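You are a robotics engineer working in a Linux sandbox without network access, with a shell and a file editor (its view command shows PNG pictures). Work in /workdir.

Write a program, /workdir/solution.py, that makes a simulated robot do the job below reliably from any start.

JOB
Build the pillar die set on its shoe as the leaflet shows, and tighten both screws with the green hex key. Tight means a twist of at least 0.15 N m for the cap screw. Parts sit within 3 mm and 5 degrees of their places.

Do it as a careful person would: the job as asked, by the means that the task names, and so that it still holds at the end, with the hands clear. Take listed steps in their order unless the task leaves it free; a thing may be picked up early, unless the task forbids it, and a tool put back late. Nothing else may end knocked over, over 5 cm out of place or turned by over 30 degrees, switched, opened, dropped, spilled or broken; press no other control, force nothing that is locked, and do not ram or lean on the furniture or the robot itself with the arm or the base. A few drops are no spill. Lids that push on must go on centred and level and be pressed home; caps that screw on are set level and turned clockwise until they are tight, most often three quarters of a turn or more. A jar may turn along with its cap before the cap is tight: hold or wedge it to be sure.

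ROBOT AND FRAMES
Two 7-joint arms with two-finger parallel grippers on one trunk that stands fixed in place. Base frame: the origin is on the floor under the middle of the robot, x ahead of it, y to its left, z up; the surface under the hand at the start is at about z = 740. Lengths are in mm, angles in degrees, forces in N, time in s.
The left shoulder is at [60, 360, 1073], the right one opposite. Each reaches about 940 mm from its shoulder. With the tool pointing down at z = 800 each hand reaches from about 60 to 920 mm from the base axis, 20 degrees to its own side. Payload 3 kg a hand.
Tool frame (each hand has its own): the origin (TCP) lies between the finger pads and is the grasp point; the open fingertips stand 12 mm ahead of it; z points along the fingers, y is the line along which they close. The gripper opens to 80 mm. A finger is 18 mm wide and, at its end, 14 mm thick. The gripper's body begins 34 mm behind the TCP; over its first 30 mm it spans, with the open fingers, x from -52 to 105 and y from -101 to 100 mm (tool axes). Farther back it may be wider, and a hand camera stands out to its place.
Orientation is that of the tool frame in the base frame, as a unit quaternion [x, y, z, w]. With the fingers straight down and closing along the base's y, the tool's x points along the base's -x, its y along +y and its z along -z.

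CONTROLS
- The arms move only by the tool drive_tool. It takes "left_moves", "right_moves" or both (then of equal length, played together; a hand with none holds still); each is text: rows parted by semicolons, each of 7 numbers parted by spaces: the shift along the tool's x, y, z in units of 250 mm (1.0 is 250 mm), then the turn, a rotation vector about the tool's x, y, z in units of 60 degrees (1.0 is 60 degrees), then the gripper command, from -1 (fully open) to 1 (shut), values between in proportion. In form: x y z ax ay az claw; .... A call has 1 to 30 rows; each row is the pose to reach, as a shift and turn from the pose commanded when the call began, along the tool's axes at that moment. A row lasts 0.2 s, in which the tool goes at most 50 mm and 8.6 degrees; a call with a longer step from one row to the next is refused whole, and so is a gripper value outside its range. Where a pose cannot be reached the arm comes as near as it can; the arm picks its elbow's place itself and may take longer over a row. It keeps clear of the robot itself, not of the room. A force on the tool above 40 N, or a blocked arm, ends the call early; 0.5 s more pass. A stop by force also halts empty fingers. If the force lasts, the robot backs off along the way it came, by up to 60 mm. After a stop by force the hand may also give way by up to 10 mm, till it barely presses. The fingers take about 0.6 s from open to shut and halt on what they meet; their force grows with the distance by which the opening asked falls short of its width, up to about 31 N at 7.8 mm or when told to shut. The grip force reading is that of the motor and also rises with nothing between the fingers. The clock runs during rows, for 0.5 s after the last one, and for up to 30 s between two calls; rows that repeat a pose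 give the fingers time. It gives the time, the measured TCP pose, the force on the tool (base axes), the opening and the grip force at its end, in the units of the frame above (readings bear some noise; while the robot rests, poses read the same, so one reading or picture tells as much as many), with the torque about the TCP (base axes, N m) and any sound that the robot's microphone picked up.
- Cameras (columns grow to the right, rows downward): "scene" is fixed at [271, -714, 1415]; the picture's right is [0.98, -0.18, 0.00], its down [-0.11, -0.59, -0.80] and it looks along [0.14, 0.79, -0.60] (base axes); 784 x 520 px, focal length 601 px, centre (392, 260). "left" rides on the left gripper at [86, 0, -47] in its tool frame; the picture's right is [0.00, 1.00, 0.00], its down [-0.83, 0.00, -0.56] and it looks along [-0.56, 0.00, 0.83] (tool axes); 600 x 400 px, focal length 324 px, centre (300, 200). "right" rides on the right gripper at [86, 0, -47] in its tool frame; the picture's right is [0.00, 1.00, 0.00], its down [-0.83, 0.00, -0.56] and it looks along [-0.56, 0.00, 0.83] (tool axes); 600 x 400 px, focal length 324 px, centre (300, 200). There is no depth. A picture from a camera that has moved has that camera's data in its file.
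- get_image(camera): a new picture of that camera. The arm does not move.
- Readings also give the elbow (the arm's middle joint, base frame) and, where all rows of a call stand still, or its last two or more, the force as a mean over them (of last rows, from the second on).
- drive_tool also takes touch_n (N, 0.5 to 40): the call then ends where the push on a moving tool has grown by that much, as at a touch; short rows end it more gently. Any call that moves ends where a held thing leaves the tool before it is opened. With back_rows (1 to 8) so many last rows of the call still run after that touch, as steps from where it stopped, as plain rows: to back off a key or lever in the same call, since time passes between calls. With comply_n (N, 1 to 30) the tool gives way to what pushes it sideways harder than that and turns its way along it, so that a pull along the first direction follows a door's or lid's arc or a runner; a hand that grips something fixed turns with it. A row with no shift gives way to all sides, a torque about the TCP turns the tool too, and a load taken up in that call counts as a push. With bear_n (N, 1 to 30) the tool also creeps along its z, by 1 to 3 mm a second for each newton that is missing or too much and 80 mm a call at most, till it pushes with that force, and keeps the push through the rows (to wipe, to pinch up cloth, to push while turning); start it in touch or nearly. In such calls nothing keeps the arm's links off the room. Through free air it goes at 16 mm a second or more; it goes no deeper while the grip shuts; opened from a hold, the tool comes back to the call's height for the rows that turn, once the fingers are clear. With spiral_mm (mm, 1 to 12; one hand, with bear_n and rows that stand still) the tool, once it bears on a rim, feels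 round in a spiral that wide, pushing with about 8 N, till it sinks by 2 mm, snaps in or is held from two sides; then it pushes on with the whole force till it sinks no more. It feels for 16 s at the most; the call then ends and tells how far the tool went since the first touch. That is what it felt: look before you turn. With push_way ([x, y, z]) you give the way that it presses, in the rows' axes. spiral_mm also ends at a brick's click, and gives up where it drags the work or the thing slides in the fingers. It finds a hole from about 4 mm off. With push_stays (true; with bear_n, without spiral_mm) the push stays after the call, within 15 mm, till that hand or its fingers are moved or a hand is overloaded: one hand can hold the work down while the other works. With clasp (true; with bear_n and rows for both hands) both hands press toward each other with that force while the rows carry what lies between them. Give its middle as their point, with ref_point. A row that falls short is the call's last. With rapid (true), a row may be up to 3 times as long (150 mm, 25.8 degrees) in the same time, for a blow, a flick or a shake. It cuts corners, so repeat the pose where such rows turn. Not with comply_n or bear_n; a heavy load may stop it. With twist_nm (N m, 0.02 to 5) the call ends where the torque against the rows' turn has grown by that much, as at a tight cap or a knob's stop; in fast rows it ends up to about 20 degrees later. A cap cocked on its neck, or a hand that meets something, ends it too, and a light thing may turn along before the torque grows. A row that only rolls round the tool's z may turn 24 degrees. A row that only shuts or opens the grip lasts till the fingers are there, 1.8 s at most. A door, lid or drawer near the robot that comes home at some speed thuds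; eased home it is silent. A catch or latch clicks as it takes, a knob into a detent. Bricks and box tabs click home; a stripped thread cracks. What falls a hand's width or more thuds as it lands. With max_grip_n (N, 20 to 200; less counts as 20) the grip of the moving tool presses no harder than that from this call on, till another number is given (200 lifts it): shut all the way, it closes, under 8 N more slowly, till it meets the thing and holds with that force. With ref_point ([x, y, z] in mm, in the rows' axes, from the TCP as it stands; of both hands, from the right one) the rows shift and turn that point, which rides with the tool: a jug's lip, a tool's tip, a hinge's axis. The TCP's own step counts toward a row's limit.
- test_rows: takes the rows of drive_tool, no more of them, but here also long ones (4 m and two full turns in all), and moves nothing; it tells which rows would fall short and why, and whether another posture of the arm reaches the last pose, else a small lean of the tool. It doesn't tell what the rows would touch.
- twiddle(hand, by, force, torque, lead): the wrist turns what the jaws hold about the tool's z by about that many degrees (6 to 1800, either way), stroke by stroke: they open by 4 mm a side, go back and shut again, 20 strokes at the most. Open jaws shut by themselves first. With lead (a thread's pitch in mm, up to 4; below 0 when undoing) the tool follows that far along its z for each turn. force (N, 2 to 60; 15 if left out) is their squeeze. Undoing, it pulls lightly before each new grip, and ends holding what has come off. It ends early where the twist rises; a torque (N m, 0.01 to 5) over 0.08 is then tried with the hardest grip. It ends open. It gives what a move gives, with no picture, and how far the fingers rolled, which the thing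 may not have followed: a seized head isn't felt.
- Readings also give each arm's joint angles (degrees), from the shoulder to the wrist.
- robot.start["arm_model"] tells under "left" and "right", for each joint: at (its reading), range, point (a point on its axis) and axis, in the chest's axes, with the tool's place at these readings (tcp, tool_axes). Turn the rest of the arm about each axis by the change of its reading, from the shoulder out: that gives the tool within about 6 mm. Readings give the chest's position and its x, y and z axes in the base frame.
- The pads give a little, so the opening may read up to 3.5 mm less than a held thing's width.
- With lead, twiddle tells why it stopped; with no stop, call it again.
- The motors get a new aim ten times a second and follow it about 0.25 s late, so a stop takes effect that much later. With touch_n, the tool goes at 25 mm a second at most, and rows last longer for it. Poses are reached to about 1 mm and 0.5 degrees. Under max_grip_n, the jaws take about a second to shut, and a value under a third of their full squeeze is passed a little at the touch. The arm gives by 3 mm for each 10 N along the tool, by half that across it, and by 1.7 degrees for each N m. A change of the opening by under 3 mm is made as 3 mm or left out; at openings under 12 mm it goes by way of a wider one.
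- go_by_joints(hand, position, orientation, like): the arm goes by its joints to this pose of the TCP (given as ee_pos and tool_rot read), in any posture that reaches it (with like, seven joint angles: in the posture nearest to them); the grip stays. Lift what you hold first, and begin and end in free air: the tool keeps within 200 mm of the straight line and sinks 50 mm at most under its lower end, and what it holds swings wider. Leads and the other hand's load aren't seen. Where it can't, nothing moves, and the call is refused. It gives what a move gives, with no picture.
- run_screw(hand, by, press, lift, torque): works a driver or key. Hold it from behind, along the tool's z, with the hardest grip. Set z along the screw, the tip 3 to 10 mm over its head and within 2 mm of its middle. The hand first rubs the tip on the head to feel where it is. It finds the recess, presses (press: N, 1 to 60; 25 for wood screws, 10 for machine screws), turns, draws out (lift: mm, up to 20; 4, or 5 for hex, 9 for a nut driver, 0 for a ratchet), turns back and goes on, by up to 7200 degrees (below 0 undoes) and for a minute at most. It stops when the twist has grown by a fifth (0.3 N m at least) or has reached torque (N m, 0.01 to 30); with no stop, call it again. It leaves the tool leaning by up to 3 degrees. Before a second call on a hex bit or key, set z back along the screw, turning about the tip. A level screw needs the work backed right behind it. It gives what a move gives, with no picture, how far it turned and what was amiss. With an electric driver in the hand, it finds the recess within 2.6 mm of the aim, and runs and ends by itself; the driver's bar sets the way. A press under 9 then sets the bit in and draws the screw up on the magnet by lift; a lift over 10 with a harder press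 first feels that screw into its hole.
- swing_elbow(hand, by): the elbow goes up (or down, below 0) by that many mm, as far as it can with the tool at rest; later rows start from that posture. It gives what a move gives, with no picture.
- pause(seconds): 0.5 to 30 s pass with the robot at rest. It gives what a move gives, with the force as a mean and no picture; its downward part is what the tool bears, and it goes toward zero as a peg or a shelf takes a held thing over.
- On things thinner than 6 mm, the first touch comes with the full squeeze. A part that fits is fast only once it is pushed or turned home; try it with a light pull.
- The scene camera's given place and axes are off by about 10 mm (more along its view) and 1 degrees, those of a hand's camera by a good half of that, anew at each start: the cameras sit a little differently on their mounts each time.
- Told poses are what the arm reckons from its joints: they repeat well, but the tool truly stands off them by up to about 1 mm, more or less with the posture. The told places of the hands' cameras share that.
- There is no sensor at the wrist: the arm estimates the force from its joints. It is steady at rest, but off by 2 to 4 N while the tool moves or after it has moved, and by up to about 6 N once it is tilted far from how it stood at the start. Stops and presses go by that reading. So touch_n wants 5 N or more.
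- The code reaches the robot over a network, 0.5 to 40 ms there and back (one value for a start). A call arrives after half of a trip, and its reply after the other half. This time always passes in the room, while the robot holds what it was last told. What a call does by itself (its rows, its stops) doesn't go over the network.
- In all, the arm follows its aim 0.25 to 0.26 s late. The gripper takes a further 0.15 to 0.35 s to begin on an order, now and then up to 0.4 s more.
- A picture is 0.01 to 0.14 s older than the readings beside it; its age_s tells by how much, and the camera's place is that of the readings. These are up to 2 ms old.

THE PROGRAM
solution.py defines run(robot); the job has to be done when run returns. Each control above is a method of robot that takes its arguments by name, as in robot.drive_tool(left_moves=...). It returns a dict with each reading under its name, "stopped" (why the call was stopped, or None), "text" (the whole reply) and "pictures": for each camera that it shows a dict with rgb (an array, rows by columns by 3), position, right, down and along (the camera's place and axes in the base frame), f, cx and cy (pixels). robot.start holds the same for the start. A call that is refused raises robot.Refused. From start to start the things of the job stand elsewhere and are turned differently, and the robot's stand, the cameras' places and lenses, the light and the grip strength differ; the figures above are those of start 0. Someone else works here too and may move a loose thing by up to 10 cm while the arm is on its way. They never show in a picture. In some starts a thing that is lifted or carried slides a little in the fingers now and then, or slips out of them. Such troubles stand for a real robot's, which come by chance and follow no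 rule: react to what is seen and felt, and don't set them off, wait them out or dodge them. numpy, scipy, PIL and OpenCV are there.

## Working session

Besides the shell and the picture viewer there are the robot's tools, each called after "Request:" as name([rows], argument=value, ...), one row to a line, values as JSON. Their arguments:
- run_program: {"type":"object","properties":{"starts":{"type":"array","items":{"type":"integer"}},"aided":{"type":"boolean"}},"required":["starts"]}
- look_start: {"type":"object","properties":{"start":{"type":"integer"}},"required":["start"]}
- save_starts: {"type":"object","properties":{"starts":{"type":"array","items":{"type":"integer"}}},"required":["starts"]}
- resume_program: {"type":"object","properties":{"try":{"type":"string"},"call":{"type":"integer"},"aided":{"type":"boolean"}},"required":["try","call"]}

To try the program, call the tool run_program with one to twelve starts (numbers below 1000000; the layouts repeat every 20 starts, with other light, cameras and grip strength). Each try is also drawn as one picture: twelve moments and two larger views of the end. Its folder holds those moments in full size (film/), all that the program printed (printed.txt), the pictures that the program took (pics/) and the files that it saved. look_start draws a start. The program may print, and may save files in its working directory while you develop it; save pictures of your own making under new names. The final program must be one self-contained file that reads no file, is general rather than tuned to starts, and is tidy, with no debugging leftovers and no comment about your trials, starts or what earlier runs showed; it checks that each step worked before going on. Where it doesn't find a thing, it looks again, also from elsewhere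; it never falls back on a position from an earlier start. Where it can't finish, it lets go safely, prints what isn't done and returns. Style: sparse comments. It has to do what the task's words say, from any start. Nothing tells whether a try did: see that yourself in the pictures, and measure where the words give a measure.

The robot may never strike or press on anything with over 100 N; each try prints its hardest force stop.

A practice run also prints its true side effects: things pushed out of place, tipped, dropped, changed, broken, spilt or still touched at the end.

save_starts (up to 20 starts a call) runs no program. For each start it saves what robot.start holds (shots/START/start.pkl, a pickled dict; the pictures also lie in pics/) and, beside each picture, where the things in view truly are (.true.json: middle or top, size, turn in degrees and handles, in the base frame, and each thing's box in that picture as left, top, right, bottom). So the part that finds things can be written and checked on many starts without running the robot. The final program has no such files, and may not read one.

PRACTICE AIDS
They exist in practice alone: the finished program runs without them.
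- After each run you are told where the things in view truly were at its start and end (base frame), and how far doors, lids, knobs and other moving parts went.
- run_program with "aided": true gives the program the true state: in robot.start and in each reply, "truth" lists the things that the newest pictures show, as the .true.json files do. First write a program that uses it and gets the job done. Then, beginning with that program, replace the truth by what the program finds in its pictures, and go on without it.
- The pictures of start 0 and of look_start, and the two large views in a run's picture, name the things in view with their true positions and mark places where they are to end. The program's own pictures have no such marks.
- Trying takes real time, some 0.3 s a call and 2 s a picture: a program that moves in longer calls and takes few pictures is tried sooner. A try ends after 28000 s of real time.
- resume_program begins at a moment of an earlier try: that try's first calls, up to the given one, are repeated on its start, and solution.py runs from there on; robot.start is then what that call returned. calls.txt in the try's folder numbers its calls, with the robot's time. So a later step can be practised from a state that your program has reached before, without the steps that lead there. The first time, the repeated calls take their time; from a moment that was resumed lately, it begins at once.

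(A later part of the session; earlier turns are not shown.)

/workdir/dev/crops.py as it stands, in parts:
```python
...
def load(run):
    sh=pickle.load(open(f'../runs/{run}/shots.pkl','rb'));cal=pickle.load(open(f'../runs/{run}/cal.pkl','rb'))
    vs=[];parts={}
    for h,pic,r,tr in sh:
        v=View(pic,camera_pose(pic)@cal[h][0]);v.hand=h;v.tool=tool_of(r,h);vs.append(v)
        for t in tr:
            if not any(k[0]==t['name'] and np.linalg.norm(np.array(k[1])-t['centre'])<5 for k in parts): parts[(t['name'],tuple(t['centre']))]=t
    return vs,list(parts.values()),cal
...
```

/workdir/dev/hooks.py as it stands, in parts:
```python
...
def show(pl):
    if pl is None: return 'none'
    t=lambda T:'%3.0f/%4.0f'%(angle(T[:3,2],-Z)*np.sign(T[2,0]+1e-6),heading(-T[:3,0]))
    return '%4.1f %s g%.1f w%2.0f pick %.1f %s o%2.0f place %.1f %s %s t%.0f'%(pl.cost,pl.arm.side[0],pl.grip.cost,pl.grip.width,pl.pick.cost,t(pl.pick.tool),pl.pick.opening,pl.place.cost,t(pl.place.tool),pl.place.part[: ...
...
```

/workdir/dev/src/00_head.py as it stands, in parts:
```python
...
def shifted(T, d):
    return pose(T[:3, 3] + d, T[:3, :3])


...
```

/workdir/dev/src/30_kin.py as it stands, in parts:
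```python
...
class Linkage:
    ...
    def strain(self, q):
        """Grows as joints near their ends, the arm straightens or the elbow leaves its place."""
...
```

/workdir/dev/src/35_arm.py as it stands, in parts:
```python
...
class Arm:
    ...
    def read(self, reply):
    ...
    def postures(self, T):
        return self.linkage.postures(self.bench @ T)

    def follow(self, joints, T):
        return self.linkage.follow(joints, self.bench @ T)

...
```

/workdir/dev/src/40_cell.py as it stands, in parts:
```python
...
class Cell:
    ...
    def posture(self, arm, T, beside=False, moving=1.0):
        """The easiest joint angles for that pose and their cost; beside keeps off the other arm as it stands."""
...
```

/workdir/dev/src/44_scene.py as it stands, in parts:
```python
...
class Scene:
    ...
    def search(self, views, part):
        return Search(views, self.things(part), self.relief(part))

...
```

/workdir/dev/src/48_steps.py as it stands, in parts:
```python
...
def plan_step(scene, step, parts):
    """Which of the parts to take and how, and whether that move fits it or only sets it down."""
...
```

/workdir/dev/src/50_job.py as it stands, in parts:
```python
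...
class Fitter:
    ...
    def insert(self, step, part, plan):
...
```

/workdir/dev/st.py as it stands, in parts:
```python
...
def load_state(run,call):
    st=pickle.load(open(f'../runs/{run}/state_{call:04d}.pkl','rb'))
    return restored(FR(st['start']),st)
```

```bash
cd /workdir/dev && grep -c "NO WAY" ../runs/01[2-9]*/log.txt | grep -v ":0"; grep -h "NO WAY" ../runs/01[2-8]*/log.txt | cut -c1-200 | head -40; cat st.py; python3 - <<'E'
import pickle
s=pickle.load(open('/workdir/shots/0/start.pkl','rb'))
print(s['arm_model']['left'])
E
```

```text
../runs/019_start101/log.txt:2
../runs/019_start108/log.txt:24
../runs/019_start111/log.txt:1
from lib import *
class FR:
    class Refused(Exception): pass
    def __init__(s,start): s.start=start
def load_state(run,call):
    st=pickle.load(open(f'../runs/{run}/state_{call:04d}.pkl','rb'))
    return restored(FR(st['start']),st)
{'at': [4.54, -26.58, 4.8, 149.38, 2.55, 57.14, 7.45], 'range': [[-164.0, 164.0], [-99.0, 99.0], [-164.0, 164.0], [6.0, 174.0], [-164.0, 164.0], [-33.0, 179.0], [-209.0, 119.0]], 'point': [[60.0, 360.0, 0.0], [60.0, 360.0, 0.0], [-81.0, 371.2, 282.6], [-8.2, 358.5, 319.4], [355.5, 307.2, 180.3], [355.5, 307.2, 180.3], [442.8, 295.8, 73.3]], 'axis': [[0.0, 0.0, -1.0], [0.0792, 0.9969, 0.0], [0.4461, -0.0354, -0.8943], [0.1536, 0.9874, 0.0375], [-0.833, 0.109, 0.5424], [0.1297, 0.9916, 0.0001], [-0.0002, 0.0, 1.0]], 'slides': [False, False, False, False, False, False, False], 'tcp': [442.8, 295.8, -26.7], 'tool_axes': [[-1.0, 0.0001, -0.0002], [0.0001, 1.0, 0.0], [0.0002, 0.0, -1.0]]}
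```

```bash
cd /workdir/dev && export OMP_NUM_THREADS=1 && cat lib.py | head -40 && cat > /tmp/a.py <<'E'
import sys; sys.path.insert(0,'/workdir/dev')
from st import *
job=load_state('019_start108',123)
sc=job.scene; step=job.steps[2]
parts=[p for p in sc.parts if p.kind is step.kind]
part,plan,fits=plan_step(sc,step,parts)
arm=plan.arm
print(show(plan), plan.pick.joints, arm.linkage.strain(plan.pick.joints.copy()))
for h in (0,25,50,100,150,200):
    T=shifted(plan.pick.tool,h*Z)
    print(h, (arm.bench@T)[:3,3], arm.follow(plan.pick.joints,T), job.cell.posture(arm,T,moving=0))
q=arm.postures(plan.pick.tool); c=arm.linkage.strain(q)
for k in np.argsort(c)[:40]: print(q[k],c[k])
E
python3 /tmp/a.py
```

```text
import glob,os,pickle,json,sys,time
_d=os.path.dirname(os.path.abspath(__file__))
for _f in sorted(glob.glob(_d+'/src/*.py'))+[_d+'/hooks.py']: exec(compile(open(_f).read(),_f,'exec'))
OFFLINE=True
def tool_of(r,h): return pose(r[h+'_ee_pos'],Rotation.from_quat(r[h+'_tool_rot']).as_matrix())
def draw(view,things,scale=2,crop=None,others=(),rot=True):
    im=cv2.resize(view.rgb.astype('u1'),None,fx=scale,fy=scale,interpolation=cv2.INTER_CUBIC)
    for sh,T in things:
        P,uv,n,l,k=view.trace(sh,T,others)
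        for u,kk in zip(uv,k):
            cv2.circle(im,tuple(np.round(((u+0.5)*scale-0.5)*16).astype(int)),10,[(0,255,0),(255,0,255),(255,255,0)][kk],-1,cv2.LINE_AA,4)
    if crop is not None:
        c,r=crop;c=(np.array(c)*scale).astype(int);r=int(r*scale)
        im=cv2.copyMakeBorder(im,r,r,r,r,cv2.BORDER_CONSTANT);c=np.clip(c,0,np.array(im.shape[1::-1])-2*r)
        im=im[c[1]:c[1]+2*r,c[0]:c[0]+2*r]
    return np.ascontiguousarray(im[::-1,::-1]) if rot else im
def sheet(ims,cols,out='/tmp/m.png'):
    h=max(i.shape[0] for i in ims);w=max(i.shape[1] for i in ims)
    W=np.zeros((h*((len(ims)+cols-1)//cols),w*cols,3),'u1')
    for k,i in enumerate(ims): W[k//cols*h:k//cols*h+i.shape[0],k%cols*w:k%cols*w+i.shape[1]]=i
    cv2.imwrite(out,W[...,::-1])
def label(im,t,y=14):
    cv2.putText(im,t,(3,y),0,.45,(0,0,0),3);cv2.putText(im,t,(3,y),0,.45,(255,255,255),1);return im
np.set_printoptions(precision=2,suppress=True,linewidth=200)
class FakeArm:
    pass
def load_views(run,recal=True):
    d=_d+'/../runs/'+run;out=[];cal=pickle.load(open(d+'/cal.pkl','rb')) if recal and os.path.exists(d+'/cal.pkl') else None
    arms={}
    with open(d+'/views.pkl','rb') as f:
        while True:
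            try: r=pickle.load(f)
            except EOFError: break
            pic=dict(r['picture']);pic['rgb']=cv2.imdecode(pic['rgb'],1)
            lens,bench=cal[r['side']][:2] if cal else (r['lens'],r['bench'])
            tool=inv(bench)@r['told']
            scr=[(FINGER,tool@F) for F in finger_poses(r['width'])]
            ch=inv(bench)@r['bench']
            scr+=[(s,ch@T) for s,T in zip((HAND,FINGER,FINGER),(r['screens'][-3:] if len(r['screens'])>3 else []) if len(r['screens'])<7 else r['screens'][2:5])]
            v=View(pic,tool@lens,scr);a=arms.setdefault(r['side'],FakeArm());a.side=r['side'];a.lens=lens;a.bench=bench;a.gain=r['gain']
 1.5 l g0.7 w52 pick 1.3  -0/ -70 o66 place 0.3   0/ -90 [-25   0  28] t0 [  2.5   15.19   6.54 164.27 -65.19   1.66   4.  ] 0.3708548533270294
0 [329.34 233.79 766.9 ] [  2.5   15.19   6.54 164.27 -65.19   1.66   4.  ] (array([ -2.39,  15.58,  10.78, 163.69, -68.52,   2.88,   6.5 ]), 0.3699046788513056)
25 [329.38 233.86 791.9 ] [-11.78   7.59  24.82 169.74 -41.64   4.51 -15.6 ] (array([-29.68,  10.03,  39.47, 167.93, -54.87,   7.53,  -6.  ]), 1.4305961636357007)
50 [329.41 233.93 816.9 ] None (array([ -14.18,   21.75,   49.1 ,  146.26,  138.6 ,  -24.74, -178.5 ]), 3.4727236370557755)
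100 [329.49 234.07 866.9 ] None (array([-20.22, -25.  ,  59.1 , 171.55,  46.55,  30.27, -76.  ]), 3.8665305623428368)
150 [329.56 234.21 916.9 ] None (array([-13.02, -37.79,  48.64, 170.98,  41.55,  44.28, -73.5 ]), 2.4578296788503504)
200 [329.63 234.35 966.9 ] [  0.52 -41.67  28.94 169.54  24.7   51.09 -63.15] (array([ -9.91, -46.28,  40.64, 168.55,  35.13,  55.44, -71.  ]), 1.436193403731572)
[ -2.39  15.58  10.78 163.69 -68.52   2.88   6.5 ] 0.3699046788513056
[  2.5   15.19   6.54 164.27 -65.19   1.66   4.  ] 0.3708548533270294
[  6.43  14.91   3.24 164.83 -61.94   0.72   1.5 ] 0.4006085551369803
[ -8.59  16.19  16.29 163.1  -71.97   4.51   9.  ] 0.41251909375064877
[  9.64  14.7    0.66 165.37 -58.72  -0.04  -1.  ] 0.450482349636082
[ 12.29  14.52  -1.35 165.9  -55.51  -0.65  -3.5 ] 0.5149152371887185
[-16.7   17.24  23.58 162.49 -75.65   6.83  11.5 ] 0.526094704762131
[ 44.7   14.96  -4.04 164.42  64.31   1.37 -93.5 ] 0.5707609095783571
[ 40.94  14.73  -0.9  164.97  61.07   0.48 -91.  ] 0.5728560765041805
[ 14.5   14.37  -2.9  166.41 -52.31  -1.16  -6.  ] 0.5900157684250354
[ 37.86  14.55   1.55 165.52  57.86  -0.23 -88.5 ] 0.5995493976807047
[ 49.38  15.28  -8.07 163.84  67.61   2.5  -96.  ] 0.6030985631937804
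[ 35.31  14.4    3.45 166.04  54.66  -0.81 -86.  ] 0.6443697676179974
[ 16.35  14.23  -4.07 166.89 -49.1   -1.59  -8.5 ] 0.6728132498547059
[ 55.29  15.78 -13.3  163.25  71.02   3.99 -98.5 ] 0.6860103053307105
[ 33.18  14.27   4.92 166.54  51.45  -1.3  -83.5 ] 0.7027176892137503
[ 17.9   14.09  -4.92 167.36 -45.88  -1.95 -11.  ] 0.7608606425944503
[-27.8   19.37  33.61 161.88 -79.87  10.55  14.  ] 0.7684798210001776
[ 31.4   14.14   6.01 167.02  48.24  -1.7  -81.  ] 0.7710731428628077
[ 29.9   14.02   6.8  167.47  45.02  -2.04 -78.5 ] 0.8465616396199956
[  62.96   16.63  -20.21  162.65   74.62    6.08 -101.  ] 0.8482126099123396
[ 19.21  13.96  -5.49 167.79 -42.64  -2.25 -13.5 ] 0.8520213733723808
[ 28.64  13.9    7.32 167.91  41.77  -2.33 -76.  ] 0.9267120602442478
[ 20.29  13.84  -5.82 168.2  -39.38  -2.51 -16.  ] 0.9443560378391627
[ 27.59  13.78   7.6  168.31  38.51  -2.58 -73.5 ] 1.0093211750864695
[ 21.19  13.72  -5.93 168.59 -36.1   -2.73 -18.5 ] 1.0360651235726497
[ 26.72  13.67   7.68 168.69  35.22  -2.79 -71.  ] 1.0923794658137385
[ 21.93  13.61  -5.86 168.94 -32.8   -2.92 -21.  ] 1.1254639191001772
[ 26.01  13.57   7.57 169.03  31.91  -2.97 -68.5 ] 1.1740330816754316
[ 22.53  13.5   -5.62 169.27 -29.47  -3.08 -23.5 ] 1.210996674767937
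[ 25.44  13.47   7.3  169.35  28.58  -3.12 -66.  ] 1.2526170719664222
[  73.32   18.29  -29.6   162.04   78.64    9.28 -103.5 ] 1.2570711969152562
[ 23.    13.41  -5.22 169.56 -26.12  -3.21 -26.  ] 1.2912906548536662
[ 24.99  13.37   6.88 169.63  25.22  -3.25 -63.5 ] 1.326612941979539
[-46.07  25.94  49.67 161.25 -86.13  19.34  16.5 ] 1.3363757414279824
[ 23.36  13.31  -4.7  169.82 -22.74  -3.33 -28.5 ] 1.36496676908738
[ 24.64  13.29   6.33 169.88  21.84  -3.36 -61.  ] 1.3945296259284827
[ 23.63  13.23  -4.05 170.04 -19.35  -3.42 -31.  ] 1.430776846507653
[ 24.39  13.21   5.67 170.1   18.45  -3.45 -58.5 ] 1.455036219109343
[ 23.81  13.17  -3.31 170.23 -15.94  -3.5  -33.5 ] 1.4876341962217006
```

```bash
cd /workdir/dev && for r in 100 101 103 106 111 115 116 119; do echo == $r; grep -E "S (slow|proof)" ../runs/019_start$r/log.txt | sed -E 's/tip \[[^]]*\]//; s/\[.*Stopped/ Stopped/' | cut -c1-230; done
```

```text
== 100
2968.6 c760    S slow  depth 4.45 F [-0.   -0.29  6.7 ] M -0.21 yaw 111.1 q7 105.5 w 15.5 []
3091.0 c770    S slow  depth 3.95 F [0.5  0.51 6.6 ] M -0.01 yaw 171.0 q7 46.0 w 15.5 []
3161.5 c780    S slow  depth 3.68 F [-0.4  0.4  0.3] M 0.03 yaw 13.5 q7 -155.4 w 15.5 ['stopped in row 6 (right hand): the torque grew by the amount asked; the commanded pose is now the measured one']
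3187.4 c782    S proof  depth 3.53 F [ 0.3  0.4 -0.4] M 0.02 yaw 12.2 q7 -153.9 w 15.5 ['stopped in row 5 (right hand): the torque grew by the amount asked; the commanded pose is now the measured one']
3400.4 c810    S slow  depth 5.03 F [-1.3  -0.59  5.2 ] M 0.21 yaw 117.1 q7 103.4 w 15.5 []
3459.0 c820    S slow  depth 4.1 F [0.5 1.2 1.4] M 0.05 yaw -7.0 q7 -127.8 w 15.5 ['stopped in row 10 (right hand): the torque grew by the amount asked; the commanded pose is now the measured one']
3477.4 c822    S proof  depth 3.67 F [-0.6 -0.4  0.7] M 0.24 yaw -14.6 q7 -120.6 w 15.5 ['stopped in row 8 (right hand): the torque grew by the amount asked; the commanded pose is now the measured one']
== 101
3394.5 c883    S slow  depth 3.39 F [-0.01 -3.2   5.8 ] M -0.02 yaw 111.1 q7 104.7 w 15.5 []
3496.0 c893    S slow  depth 3.52 F [ 2.1  -0.3  -0.49] M -0.04 yaw -157.2 q7 15.9 w 15.5 ['stopped in row 27 (right hand): the torque grew by the amount asked; the commanded pose is now the measured one']
3511.6 c895    S proof  depth 2.89 F [ 2.2  -2.    0.41] M 0.01 yaw -158.1 q7 16.6 w 15.5 ['stopped in row 6 (right hand): the torque grew by the amount asked; the commanded pose is now the measured one']
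3700.8 c944    S slow  depth 3.5 F [-0.32 -2.    6.5 ] M -0.05 yaw 117.5 q7 101.7 w 15.5 []
3785.1 c954    S slow  depth 3.97 F [ 0.6 -0.7  0. ] M -0.07 yaw -159.8 q7 23.3 w 15.5 ['stopped in row 28 (right hand): the torque grew by the amount asked; the commanded pose is now the measured one']
3803.9 c956    S proof  depth 3.22 F [ 1.9   0.   -0.09] M 0.04 yaw -161.3 q7 24.6 w 15.5 ['stopped in row 6 (right hand): the torque grew by the amount asked; the commanded pose is now the measured one']
== 103
2364.5 c712    S slow  depth 4.06 F [-0.7  0.8  1.9] M -0.02 yaw 158.4 q7 51.7 w 15.8 ['stopped in row 26 (right hand): the torque grew by the amount asked; the commanded pose is now the measured one']
2410.3 c714    S proof  depth 3.3 F [-0.5  0.  -0.1] M 0.18 yaw 152.9 q7 57.2 w 15.8 ['stopped in row 7 (right hand): the torque grew by the amount asked; the commanded pose is now the measured one']
2623.9 c742    S slow  depth 4.09 F [ 0.7  -0.79  5.4 ] M 0.03 yaw 106.9 q7 103.7 w 15.8 []
2698.7 c752    S slow  depth 3.63 F [ 0.3 -0.3  0.5] M 0.21 yaw -93.1 q7 -47.9 w 15.8 ['stopped in row 19 (right hand): the torque grew by the amount asked; the commanded pose is now the measured one']
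2726.8 c754    S proof  depth 2.96 F [-1.4 -0.1  1. ] M 0.19 yaw -94.0 q7 -47.3 w 15.8 ['stopped in row 5 (right hand): the torque grew by the amount asked; the commanded pose is now the measured one']
== 106
2582.9 c766    S slow  depth 4.06 F [-0.81 -1.58  6.3 ] M -0.07 yaw 111.4 q7 107.1 w 15.6 []
2718.9 c776    S slow  depth 3.93 F [-1.32 -3.68  8.91] M -0.03 yaw 171.2 q7 47.1 w 15.6 []
2789.9 c786    S slow  depth 3.05 F [ 1.09 -2.5   1.01] M 0.04 yaw 14.3 q7 -155.7 w 15.6 ['stopped in row 6 (right hand): the torque grew by the amount asked; the commanded pose is now the measured one']
2815.1 c788    S proof  depth 3.0 F [ 1.1 -0.6  1.3] M 0.16 yaw 12.5 q7 -154.2 w 15.8 ['stopped in row 6 (right hand): the torque grew by the amount asked; the commanded pose is now the measured one']
3107.4 c826    S slow  depth 4.08 F [ 1.5 -1.3  1.2] M 0.01 yaw 123.0 q7 100.8 w 15.6 ['stopped in row 26 (right hand): the torque grew by the amount asked; the commanded pose is now the measured one']
3138.1 c828    S proof  depth 3.14 F [-1.  -0.6  0.9] M 0.18 yaw 118.4 q7 105.3 w 15.6 ['stopped in row 8 (right hand): the torque grew by the amount asked; the commanded pose is now the measured one']
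== 111
3483.8 c950    S slow  depth 3.2 F [-1.2  -1.89  5.5 ] M 0.21 yaw 100.2 q7 106.3 w 15.6 []
3528.6 c960    S slow  depth 2.44 F [-0.6  0.1  0.9] M 0.24 yaw -6.8 q7 -145.8 w 15.6 ['stopped in row 8 (right hand): the torque grew by the amount asked; the commanded pose is now the measured one']
3546.1 c962    S proof  depth 2.26 F [-0.8 -0.4  0.4] M 0.07 yaw -11.3 q7 -141.5 w 15.6 ['stopped in row 7 (right hand): the torque grew by the amount asked; the commanded pose is now the measured one']
3578.1 c973    S slow  depth 2.24 F [0.4 0.2 0.8] M 0.08 yaw -13.6 q7 -139.0 w 15.6 ['stopped in row 3 (right hand): the torque grew by the amount asked; the commanded pose is now the measured one']
3596.5 c975    S proof  depth 2.3 F [-0.3 -1.9  1. ] M 0.09 yaw -17.9 q7 -134.8 w 15.6 ['stopped in row 7 (right hand): the torque grew by the amount asked; the commanded pose is now the measured one']
5271.9 c1309    S slow  depth 2.49 F [ 0.6 -1.1  1.5] M 0.38 yaw -18.3 q7 -127.0 w 15.6 ['stopped in row 5 (right hand): the torque grew by the amount asked; the commanded pose is now the measured one']
5299.0 c1311    S proof  depth 2.28 F [-0.  -1.3  0.9] M 0.4 yaw -25.8 q7 -119.3 w 15.6 ['stopped in row 8 (right hand): the torque grew by the amount asked; the commanded pose is now the measured one']
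== 115
2521.2 c729    S slow  depth 3.98 F [-0.49  0.4   5.5 ] M 0.1 yaw 108.5 q7 106.8 w 15.7 []
2627.4 c739    S slow  depth 3.6 F [-1.99  2.11  4.6 ] M -0.06 yaw 168.7 q7 46.2 w 15.7 []
2730.6 c749    S slow  depth 3.6 F [-2.6  2.   0.2] M 0.07 yaw -49.6 q7 -95.4 w 15.7 ['stopped in row 14 (right hand): the torque grew by the amount asked; the commanded pose is now the measured one']
2753.8 c751    S proof  depth 3.13 F [-0.5  1.4  0.8] M 0.2 yaw -50.5 q7 -94.5 w 15.8 ['stopped in row 5 (right hand): the torque grew by the amount asked; the commanded pose is now the measured one']
3063.0 c788    S slow  depth 4.22 F [-2.09 -0.69  9.4 ] M -0.01 yaw 176.8 q7 43.9 w 15.7 []
3121.2 c798    S slow  depth 3.77 F [-0.6  3.1 -2.1] M 0.31 yaw 10.1 q7 -148.5 w 17.6 ['stopped in row 8 (right hand): the torque grew by the amount asked; the commanded pose is now the measured one']
3174.5 c800    S proof  depth 4.29 F [-2.4 -0.8  0.5] M 0.42 yaw -0.1 q7 -138.3 w 20.0 ['stopped in row 9 (right hand): the torque grew by the amount asked; the commanded pose is now the measured one']
== 116
2052.5 c656    S slow  depth 4.97 F [0.1 0.5 4.1] M 0.18 yaw 114.7 q7 105.7 w 15.6 []
2215.0 c666    S slow  depth 4.62 F [ 0.09 -1.    8.3 ] M 0.12 yaw 174.2 q7 46.7 w 15.6 []
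2292.5 c676    S slow  depth 3.91 F [1.5 0.9 0.5] M 0.08 yaw 25.0 q7 -160.2 w 15.6 ['stopped in row 5 (right hand): the torque grew by the amount asked; the commanded pose is now the measured one']
2317.6 c678    S proof  depth 3.89 F [ 1.1 -1.1  0. ] M 0.2 yaw 24.0 q7 -159.3 w 15.6 ['stopped in row 5 (right hand): the torque grew by the amount asked; the commanded pose is now the measured one']
2607.1 c716    S slow  depth 4.51 F [-0.3 -0.2  5.9] M 0.03 yaw 119.0 q7 104.1 w 15.6 []
2714.6 c726    S slow  depth 4.36 F [ 1.  -0.7 -0.8] M 0.0 yaw -88.1 q7 -43.6 w 15.6 ['stopped in row 20 (right hand): the torque grew by the amount asked; the commanded pose is now the measured one']
2730.8 c728    S proof  depth 3.85 F [-0.7  0.8  0.6] M 0.24 yaw -92.1 q7 -40.1 w 15.6 ['stopped in row 7 (right hand): the torque grew by the amount asked; the commanded pose is now the measured one']
== 119
2436.9 c737    S slow  depth 3.83 F [ 1.01 -0.19  7.5 ] M 0.08 yaw 106.8 q7 105.1 w 15.7 []
2565.9 c747    S slow  depth 3.16 F [ 0.1 -2.4 -0.5] M 0.17 yaw -153.5 q7 7.9 w 15.7 ['stopped in row 26 (right hand): the torque grew by the amount asked; the commanded pose is now the measured one']
2579.1 c749    S proof  depth 2.46 F [-0.1  0.2  0.3] M 0.17 yaw -153.8 q7 7.8 w 15.7 ['stopped in row 5 (right hand): the torque grew by the amount asked; the commanded pose is now the measured one']
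2882.6 c787    S slow  depth 3.97 F [ 1.01 -1.59  6.9 ] M -0.03 yaw 113.2 q7 102.7 w 15.7 []
2978.1 c797    S slow  depth 3.84 F [-0.4  0.5  1.2] M 0.16 yaw -100.2 q7 -37.9 w 15.7 ['stopped in row 21 (right hand): the torque grew by the amount asked; the commanded pose is now the measured one']
3035.5 c799    S proof  depth 2.84 F [-0.39 -2.19  7.  ] M 0.44 yaw -123.3 q7 -15.8 w 16.0 []
3339.4 c868    S proof  depth 14.52 F [ 2.6 -0.  -0.4] M 0.23 yaw 167.0 q7 50.6 w 15.7 ['stopped in row 7 (right hand): the torque grew by the amount asked; the commanded pose is now the measured one']
3443.8 c891    S proof  depth 9.05 F [ 0.2 -1.3  0.7] M 0.18 yaw -77.6 q7 -60.6 w 15.8 ['stopped in row 4 (right hand): the torque grew by the amount asked; the commanded pose is now the measured one']
3488.2 c904    S proof  depth 7.92 F [ 1.9  0.2 -0.7] M 0.34 yaw -26.3 q7 -108.6 w 16.0 ['stopped in row 3 (right hand): the torque grew by the amount asked; the commanded pose is now the measured one']
3537.0 c917    S proof  depth 9.36 F [ 0.7 -1.1  2. ] M 0.32 yaw -32.0 q7 -103.0 w 17.4 ['stopped in row 4 (right hand): the torque grew by the amount asked; the commanded pose is now the measured one']
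```

```bash
cd /workdir/dev && grep -n "S proof" ../runs/019_start115/log.txt | tail -1 | cut -d: -f1 | xargs -I{} awk 'NR>={}-10 && NR<={}+16' ../runs/019_start115/log.txt | cut -c1-330
```

```text
3082.6 c795    refit []
3082.6 c795 SCREW cap screw on the left [-23.95  28.81 100.26] proud 0.34 error [-0.17 -0.39  0.18] [(array([-24.98,   1.51,  85.31]), -2.0), (array([-24.88,   0.87, 111.71]), -2.0)]
3084.4 c796 right t 1143.2 at [-23.81  28.22 208.05] F [-0.7  2.5 -0. ] w 15.7 q [  22.    8.   18.  126.   -4.   46. -200.] 
3092.2 c797 right t 1145.1 at [-24.12  28.01 201.35] F [-2.7  0.5  0.8] w 15.7 q [  22.    9.   18.  126.   -4.   46. -200.] 
3092.2 c797    S down 0 tip [-24.54  28.75 110.48] depth 3.78 F [-2.7  0.5  0.8] M 0.23 yaw 62.6 q7 -200.1 w 15.7 []
3092.2 c797    S fast tip [-24.54  28.75 110.48] depth 3.78 F [-2.7  0.5  0.8] M 0.23 yaw 62.6 q7 -200.1 w 15.7 []
3121.2 c798 right t 1147.8 at [-23.12  28.41 201.35] F [-0.6  3.1 -2.1] w 17.6 q [  25.    9.   15.  126.   -3.   45. -148.] stopped in row 8 (right hand): the torque grew by the amount asked; the commanded pose is now the measured one
3121.2 c798    S slow tip [-22.12  29.49 110.49] depth 3.77 F [-0.6  3.1 -2.1] M 0.31 yaw 10.1 q7 -148.5 w 17.6 ['stopped in row 8 (right hand): the torque grew by the amount asked; the commanded pose is now the measured one']
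3131.3 c799 right t 1148.8 at [-23.42  28.31 201.35] F [0.1 0.9 2.2] w 16.1 q [  25.    9.   15.  126.   -3.   45. -154.] 
3174.5 c800 right t 1152.5 at [-23.52  28.61 200.65] F [-2.4 -0.8  0.5] w 20.0 q [  26.    9.   14.  126.   -3.   45. -138.] stopped in row 9 (right hand): the torque grew by the amount asked; the commanded pose is now the measured one
3174.5 c800    S proof tip [-22.17  29.64 109.79] depth 4.29 F [-2.4 -0.8  0.5] M 0.42 yaw -0.1 q7 -138.3 w 20.0 ['stopped in row 9 (right hand): the torque grew by the amount asked; the commanded pose is now the measured one']
3185.0 c801 right t 1153.4 at [-23.42  28.31 200.65] F [-2.2  -0.09  3.3 ] w 18.5 q [  25.    9.   14.  126.   -3.   45. -142.] 
3198.3 c802 right t 1154.8 at [-23.12  28.31 204.95] F [-3.71  0.1  -7.4 ] w 18.1 q [  25.    9.   15.  126.   -3.   46. -142.] 
3208.2 c803 right t 1155.9 at [-23.28  27.93 232.85] F [-1.21  2.1  -7.1 ] w 16.5 q [  25.    6.   15.  125.   -2.   49. -143.] 
3215.9 c804 right t 1156.9 at [-23.48  27.83 232.45] F [-1.11  1.9  -7.4 ] w 16.5 q [  25.    6.   15.  125.   -2.   49. -143.] 
3217.1 c805 picture 149 right
3222.8 c806 right t 1157.6 at [-23.18  28.53 232.15] F [-0.51  1.1  -5.9 ] w 15.7 q [  25.    6.   15.  125.   -2.   49. -148.] 
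3229.7 c807 right t 1158.6 at [-23.28  28.73 232.25] F [-0.6  1.5 -6. ] w 15.7 q [  25.    6.   15.  125.   -2.   49. -148.] 
3230.8 c808 picture 150 right
3230.8 c808    key 0.7 [ 4.05  0.12 89.62] 150
3231.2 c808    adjust cams [(149, array([-0.06,  0.13, -0.18,  0.  ,  0.1 ,  0.05])), (150, array([ 0.27, -0.19, -0.43,  0.01,  0.21,  0.03]))]
3231.2 c808    refit [('pillar', 0.5, 1.6), (' plate', 1.1, 0.3), ('spring', 0.8, 0.6)]
3231.2 c808 SCREW cap screw on the left [-24.07  28.99 100.09] proud 0.17 error [-0.21 -0.2  -0.15] [(array([-26.05,   1.18,  85.32]), -1.8), (array([-24.88,   0.9 , 111.71]), -2.3)]
3231.3 c808 travel right [  99.91 -262.25  144.54] level 232.0 180.0 spacing 352.0 [   1.   15.    5.  127.   -0.   39. -174.]
3244.8 c809 right t 1160.7 at [ 100.2  -262.39  180.55] F [-2.7  2.3 -1.3] w 15.7 q [   4.   11.    2.  126.    1.   43. -174.] 
3246.2 c810 right t 1161.8 at [  99.95 -261.91  143.65] F [-2.3  0.7 -1. ] w 15.7 q [   1.   15.    5.  127.   -0.   39. -174.] 
3247.2 c811 right t 1162.8 at [  99.85 -262.01  143.65] F [-2.   0.8 -1. ] w 15.7 q [   1.   15.    5.  127.   -0.   39. -174.] 
```

```bash
cd /workdir/dev && cat > /tmp/b.py <<'E'
import re,glob,numpy as np
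for f in sorted(glob.glob('/workdir/runs/01[6-9]_*/log.txt')):
    L=open(f).read().splitlines(); out=[]
    rd=[]
    for l in L:
        m=re.search(r'c(\d+) (left|right) t (\S+) at \[(.*?)\] F \[(.*?)\] w (\S+)',l)
        if m: rd.append((int(m[1]),np.array(m[4].split(),float),np.array(m[5].split(),float),float(m[6])))
        elif 'PLAN key' in l: rd=[]
    for a,b,c,d in zip(rd,rd[1:],rd[2:],rd[3:]):
        if 3.5<b[1][2]-a[1][2]<8.5 and 25<c[1][2]-b[1][2]<29 and 195<a[1][2]<215:
            out.append('%.1f/%.1f/%.1f(%.1f)'%(b[2][2],c[2][2],d[2][2],b[1][2]-a[1][2]))
    if out: print(f.split('/')[-2],' '.join(out))
E
python3 /tmp/b.py
```

```text
016_start0 0.2/-0.0/-0.1(6.5) -0.4/-1.7/-1.8(4.6) -1.8/-1.4/-1.3(4.7) -0.2/-0.7/-0.7(7.1) -0.7/-0.1/-0.1(4.9) -0.9/-0.9/-1.0(3.6) -1.1/-0.8/-0.8(4.5) -0.5/-0.2/-0.1(5.0) -0.5/-0.5/-0.5(4.4) -1.5/-0.2/-0.2(7.2) -0.5/-1.1/-1.1(4.3) -0.5/-2.6/-2.5(4.7) -0.1/-0.6/-0.6(4.2) -1.2/-1.6/-1.6(7.5)
017_start64 -3.3/-2.1/-2.3(7.2) -2.2/-2.3/-2.2(4.2) -2.9/-1.7/-1.7(4.7) -1.8/-2.1/-2.0(4.3) -2.7/-2.3/-2.2(4.6) -3.2/-1.9/-1.7(4.4) -3.9/-1.6/-1.6(5.0) -1.7/-2.3/-2.2(4.3) -3.0/-1.3/-1.4(3.9) -3.3/-1.4/-1.4(7.4) -1.4/-0.5/-0.5(7.3)
017_start65 -0.2/-1.3/-1.1(5.7) -1.7/-0.1/0.1(5.0) 0.6/0.5/0.6(5.5) 0.6/-0.1/-0.3(4.7) -1.1/-1.2/-1.1(5.5) -1.2/-1.7/-1.8(5.4) 1.5/-0.1/-0.5(5.2) -1.2/-0.5/-0.4(5.0) -1.0/0.4/0.4(6.5) 0.9/0.6/0.8(4.5) -0.3/-0.3/-0.2(4.9) -1.0/0.5/0.6(7.1)
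017_start67 -0.9/-1.0/-1.1(6.5) -2.3/-1.6/-1.6(4.8) -1.5/-0.4/-0.5(4.6) -2.7/-1.2/-0.9(4.0) -2.0/-0.2/-0.1(7.0) -1.1/-0.1/-0.0(4.1) -2.2/-1.8/-1.8(4.3) -1.1/-1.0/-0.9(4.6) 0.3/-0.7/-0.7(3.9) -2.4/-1.1/-1.1(4.3) -1.3/-0.1/-0.3(7.3) -0.8/-0.7/-0.7(4.1) -2.0/-1.3/-1.2(3.9) -1.3/-0.1/0.0(6.9)
017_start72 -3.2/-2.3/-2.3(6.6) -1.4/-1.2/-1.3(3.9) -1.1/-2.5/-2.5(4.0) -2.7/-2.0/-2.1(7.0) -3.2/-1.0/-1.1(6.7)
017_start73 -1.5/-0.9/-0.8(6.8) -1.8/-1.1/-1.2(4.9) -1.6/-1.0/-1.0(4.6) -1.6/-2.2/-2.2(7.1) -0.3/-1.0/-1.1(4.8) -1.6/-0.9/-0.9(4.4) -1.2/-2.1/-2.1(5.0) -1.3/-1.4/-1.4(4.0) -1.2/-2.0/-2.0(7.2) -1.9/-0.9/-0.9(4.5) -1.2/-0.8/-0.7(4.0) -0.8/-1.3/-1.4(7.5)
017_start74 -1.9/-1.0/-1.0(5.3) -1.1/0.1/0.1(4.4) -0.6/1.0/0.7(3.8) 0.4/0.2/0.4(5.1) 0.7/1.5/1.5(5.1) 0.4/0.1/0.1(5.6) -0.1/1.0/1.0(5.0) 1.9/-1.1/-1.1(5.1) 0.6/-0.0/-0.0(7.3) -0.1/1.1/1.1(6.2) -0.5/-0.1/-0.0(5.5) -1.0/0.3/-0.0(4.6) 0.1/1.2/1.3(7.3)
017_start78 -0.4/-0.8/-0.7(5.0) -0.9/0.1/-0.0(5.5) -1.7/-2.3/-2.2(4.8) 0.5/0.7/0.7(5.0) 0.8/-0.3/-0.5(4.2) 0.1/0.0/-0.1(5.0) -1.0/-0.6/-0.5(5.2) -1.2/-0.1/-0.1(6.9) -2.0/-0.0/-0.1(5.0) 0.9/0.6/0.6(5.4) -1.3/-1.3/-1.4(6.9)
018_start82 -1.2/-2.2/-2.2(7.2) -1.5/-0.8/-0.6(4.4) -1.2/-1.2/-1.2(4.4) -1.4/-1.5/-1.6(4.2) -0.8/-0.9/-0.8(4.4) -0.9/-1.2/-1.3(4.5) -1.8/-1.4/-1.5(3.6) -1.2/-1.0/-0.9(7.3) -1.8/-1.1/-1.0(4.3) -0.5/-2.0/-2.3(4.0) -1.6/-1.7/-2.2(7.5)
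018_start86 -1.9/-1.1/-1.1(4.6) -1.8/-0.8/-0.7(4.1) -0.5/1.2/1.2(4.3) -1.7/-1.8/-1.9(6.9) -2.2/-0.8/-0.8(4.1) -1.5/-0.2/-0.2(4.3) -2.2/-0.5/-0.5(3.9)
018_start90 -1.5/-2.8/-2.8(7.3) -2.1/-1.4/-1.3(6.9) 0.1/-0.1/-0.2(6.6) -1.3/-1.7/-1.7(3.6) -2.7/-0.9/-0.9(6.7) -0.7/0.6/0.6(4.7) 1.2/-0.4/-0.3(4.2) -1.9/-1.2/-1.2(7.2)
018_start97 -0.4/-0.4/-0.4(5.1) -1.3/-1.2/-1.3(6.9) -1.5/-1.7/-1.8(5.0) -2.8/-1.9/-1.8(4.7) -0.8/-1.5/-1.3(4.5) -0.7/0.1/0.1(5.0) -0.8/-1.6/-1.8(4.0) 0.0/-1.5/-1.5(4.1) -1.4/-1.7/-1.7(4.0) -3.5/-0.5/-0.3(6.8) -2.8/-2.2/-2.2(4.5) -2.2/-1.3/-1.4(4.4) -2.2/-0.3/-0.1(7.0) -0.8/-0.8/-0.6(7.0) 0.5/-3.3/-3.2(7.0)
019_start100 -2.0/-1.4/-1.6(6.3) -1.5/-1.5/0.4(6.4) -0.3/0.1/0.1(4.0) -0.9/-0.9/-1.0(5.0) -1.0/-1.0/-1.0(4.4) -0.5/-1.5/-1.5(3.7) -1.6/1.4/1.5(3.9) -0.2/-1.6/-1.9(4.8) 0.1/0.1/-0.0(7.1) -1.1/-2.3/-2.3(4.2) -1.2/0.3/0.4(3.8) 0.1/-0.5/-0.5(6.8)
019_start101 -1.4/-0.6/-0.6(6.8) -0.4/-0.7/-0.6(7.3) -0.7/-1.5/-1.6(6.9) -0.5/-0.9/-1.4(6.8) -1.1/-0.8/-0.7(4.7) -0.4/-1.5/-1.6(3.9) -1.0/-0.5/-0.5(4.1) -1.8/-2.0/-1.8(3.9) -1.4/-1.0/-1.0(6.5) -0.4/0.2/0.2(6.5) -1.5/-0.8/-0.9(4.0) -1.7/-0.5/-0.5(7.6)
019_start103 -1.1/0.2/0.2(5.9) -0.3/-0.4/-0.4(5.3) -1.0/-0.5/-0.6(5.1) -0.2/1.2/1.1(5.3) -2.1/-1.5/-1.5(5.8) -0.5/-1.6/-1.7(5.3) -0.4/0.8/0.5(4.6) -0.6/0.1/0.1(4.4) 0.1/-0.8/-0.8(7.2) -1.0/-0.8/-0.8(4.7) -0.4/-1.0/-0.7(4.9) -1.5/0.7/0.6(6.8)
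019_start106 0.7/-1.4/-1.5(7.1) -0.3/-0.1/-0.1(5.7) -1.2/-1.6/-1.6(7.0) -1.6/-0.2/0.1(7.2) -0.4/-0.4/-0.5(5.2) -1.3/0.0/0.0(6.9) -0.6/0.3/0.3(5.7) -0.9/0.6/0.6(5.6) -0.4/-1.0/-1.1(5.5) -0.6/-1.1/-1.0(4.4) 0.4/-0.6/-0.6(4.1) -0.6/-1.2/-1.2(6.9) -0.2/-0.7/-0.7(4.8) -1.1/-1.2/-1.2(5.0) -0.7/-0.5/-0.4(6.8)
019_start111 -0.5/-1.5/-1.4(7.2) 0.8/0.2/0.2(6.9) -0.1/0.1/0.2(5.2) -0.9/-0.3/-0.3(7.2)
019_start115 -2.8/-0.7/-1.1(7.2) 0.6/-0.8/-0.1(7.2) -2.7/-0.2/-0.0(4.4) 0.2/-0.3/-0.2(6.8) -0.7/-2.5/0.3(6.5) -0.8/-0.4/-0.4(4.2) 1.6/-1.0/-1.1(5.0) -0.7/-1.5/-1.4(4.4) -1.0/-0.6/-0.6(4.4) -0.3/-1.4/-1.5(5.1) -1.2/-1.9/-1.7(4.1) 0.7/-1.0/-1.0(7.4) -0.3/-0.7/-0.8(4.4) -2.0/-2.4/-2.6(4.7) -7.4/-7.1/-7.4(4.3)
019_start116 -2.5/-2.4/-2.4(3.9) -1.0/-2.1/-2.2(4.5) -2.3/-1.8/-1.7(4.6) -2.6/-1.4/-1.4(4.8) -1.9/-1.3/-1.2(4.8) -1.5/-1.7/-1.6(6.9) -1.3/-2.2/-2.2(4.2) -1.8/-1.1/-1.2(7.4)
019_start119 -0.3/-1.3/-1.4(4.3) 0.0/0.5/0.4(4.0) -0.4/-0.1/0.0(3.8) 0.1/-1.1/-1.2(4.1) -0.0/0.3/0.3(4.4) 0.4/-0.5/-0.5(3.7) -0.1/-0.5/-0.6(4.1) -0.1/-0.4/-0.6(3.8) 0.4/0.3/0.3(4.1) -0.6/-1.1/-0.9(4.5)
```

```bash
cd /workdir/dev && cat /tmp/k2.py; grep -n "S slow" ../runs/019_start119/log.txt | tail -1 | cut -d: -f1 | xargs -I{} awk 'NR>={}-14 && NR<={}+16' ../runs/019_start119/log.txt | cut -c1-250
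```

```text
import sys; sys.path.insert(0,'/workdir/dev')
from plan3 import *
run=sys.argv[1];allv={v.index:v for v in load_views(run)};ims=[]
for i in map(int,sys.argv[2:]):
    v=allv[i];base=v.tool@inv(KEY_GRIP.tool)
    T=fit(KEY.shape,base,[v],stiffness([2.5,.8,2.5],[1,4,1],v.tool),reaches=(8,6,4,3,2,2))[0]
    print(i,round(support(KEY.shape,T,[v]),2),apply(inv(v.tool)@T,KEY.bottom*Z),apply(inv(v.tool)@T,42*Z),round(heading(v.tool[:3,0])))
    ims.append(label(draw(v,[(KEY.shape,T)],2,rot=False)[240:,440:760].copy(),str(i)))
sheet(ims,4)
2891.5 c790 right t 1168.0 at [-21.2   22.02 232.38] F [ 0.3 -0.4 -0.1] w 15.7 q [ 52.  17. -13. 110.   5.  53. 103.] 
2892.5 c791 picture 151 right
2902.9 c792 right t 1172.9 at [-27.2   22.22 232.28] F [ 0.6 -0.1  0.7] w 15.7 q [  17.   17.   25.  111.   -9.   53. -193.] 
2904.6 c793 right t 1173.9 at [-27.3   22.62 232.28] F [ 0.5 -1.3  0.5] w 15.7 q [  17.   17.   25.  111.   -9.   53. -194.] 
2905.6 c794 picture 152 right
2905.6 c794    key 0.69 [ 7.3  -0.3  90.19] 152
2906.1 c794    adjust cams [(151, array([0.46, 0.03, 0.43, 0.  , 0.01, 0.04])), (152, array([-0.29, -0.11,  0.58,  0.02, -0.06, -0.04]))]
2906.1 c794    refit [('e bush', 0.4, 1.0)]
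2906.1 c794 SCREW cap screw on the left [-23.69  28.85 100.27] proud 0.62 error [-0.18 -0.03  0.52] [(array([-24.29,   1.84,  85.19]), -1.6), (array([-24.41,   1.83, 111.45]), -1.4)]
2910.1 c795 right t 1175.8 at [-26.63  22.49 206.78] F [ 0.8 -1.3  2.2] w 15.7 q [  17.   20.   24.  112.  -10.   51. -193.] 
2922.0 c796 right t 1177.7 at [-26.53  22.99 201.58] F [-0.3  0.2  4.1] w 15.7 q [  17.   20.   24.  112.  -11.   50. -192.] 
2922.0 c796    S down 0 tip [-23.1   29.21 111.08] depth 3.19 F [-0.3  0.2  4.1] M 0.03 yaw 59.6 q7 -192.5 w 15.7 []
2922.0 c796    S fast tip [-23.1   29.21 111.08] depth 3.19 F [-0.3  0.2  4.1] M 0.03 yaw 59.6 q7 -192.5 w 15.7 []
2978.1 c797 right t 1182.5 at [-22.23  35.89 200.86] F [-0.4  0.5  1.2] w 15.7 q [ 36.  20.   5. 109.  -2.  51. -38.] stopped in row 21 (right hand): the torque grew by the amount asked; the commanded pose is now the measured one
2978.1 c797    S slow tip [-23.74  28.17 110.43] depth 3.84 F [-0.4  0.5  1.2] M 0.16 yaw -100.2 q7 -37.9 w 15.7 ['stopped in row 21 (right hand): the torque grew by the amount asked; the commanded pose is now the measured one']
2988.1 c798 right t 1183.4 at [-22.23  35.69 200.96] F [-0.1 -1.2  1. ] w 15.7 q [ 35.  20.   6. 109.  -2.  51. -43.] 
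3035.5 c799 right t 1188.2 at [-18.33  34.28 201.36] F [-0.39 -2.19  7.  ] w 16.0 q [ 38.  20.   2. 109.  -1.  51. -16.] 
3035.5 c799    S proof tip [-22.2   27.89 110.89] depth 2.84 F [-0.39 -2.19  7.  ] M 0.44 yaw -123.3 q7 -15.8 w 16.0 []
3041.6 c800 right t 1189.2 at [-18.83  34.88 200.96] F [-1.09 -1.89  7.1 ] w 15.7 q [ 38.  21.   2. 108.  -2.  51. -18.] 
3049.2 c801 right t 1190.5 at [-19.53  34.49 201.96] F [ 0.69 -0.41 -6.8 ] w 15.7 q [ 38.  20.   2. 109.  -1.  51. -19.] 
3056.1 c802 right t 1191.7 at [-19.29  34.82 232.06] F [ 2.09 -0.91 -7.2 ] w 15.7 q [ 38.  18.   3. 107.  -1.  55. -19.] 
3060.9 c803 right t 1192.7 at [-19.29  34.92 231.96] F [ 1.89 -0.81 -7.1 ] w 15.7 q [ 38.  18.   3. 107.  -1.  55. -19.] 
3061.8 c804 picture 153 right
3069.5 c805 right t 1195.3 at [-30.4   26.92 231.28] F [ 0.4 -0.1  0.2] w 15.7 q [  22.   17.   20.  111.   -7.   54. -140.] 
3071.0 c806 right t 1196.3 at [-30.6   27.12 232.08] F [ 0.2  0.2 -0.1] w 15.7 q [  22.   17.   20.  111.   -7.   54. -141.] 
3071.9 c807 picture 154 right
3071.9 c807    key 0.72 [ 7.43  0.04 90.14] 154
3072.4 c807    adjust cams [(153, array([ 0.07, -0.4 , -0.09,  0.08, -0.02,  0.02])), (154, array([-0.54,  0.15,  0.19,  0.01, -0.03,  0.01]))]
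3072.4 c807    refit [('pillar', 0.2, 0.7), ('pillar', 0.3, 0.8), (' plate', 1.1, 0.4), (' screw', 1.0, 0.9)]
3072.4 c807 SCREW cap screw on the left [-24.27  29.45  99.81] proud 0.17 error [-0.47  0.16  0.15] [(array([-23.66,   1.67,  85.17]), -1.5), (array([-24.05,   2.9 , 111.45]), -1.1)]
3081.4 c808 right t 1198.2 at [-29.21  31.11 218.58] F [ 1.63 -0.38 22.7 ] w 15.5 q [  22.   18.   20.  111.   -8.   51. -140.] 
```

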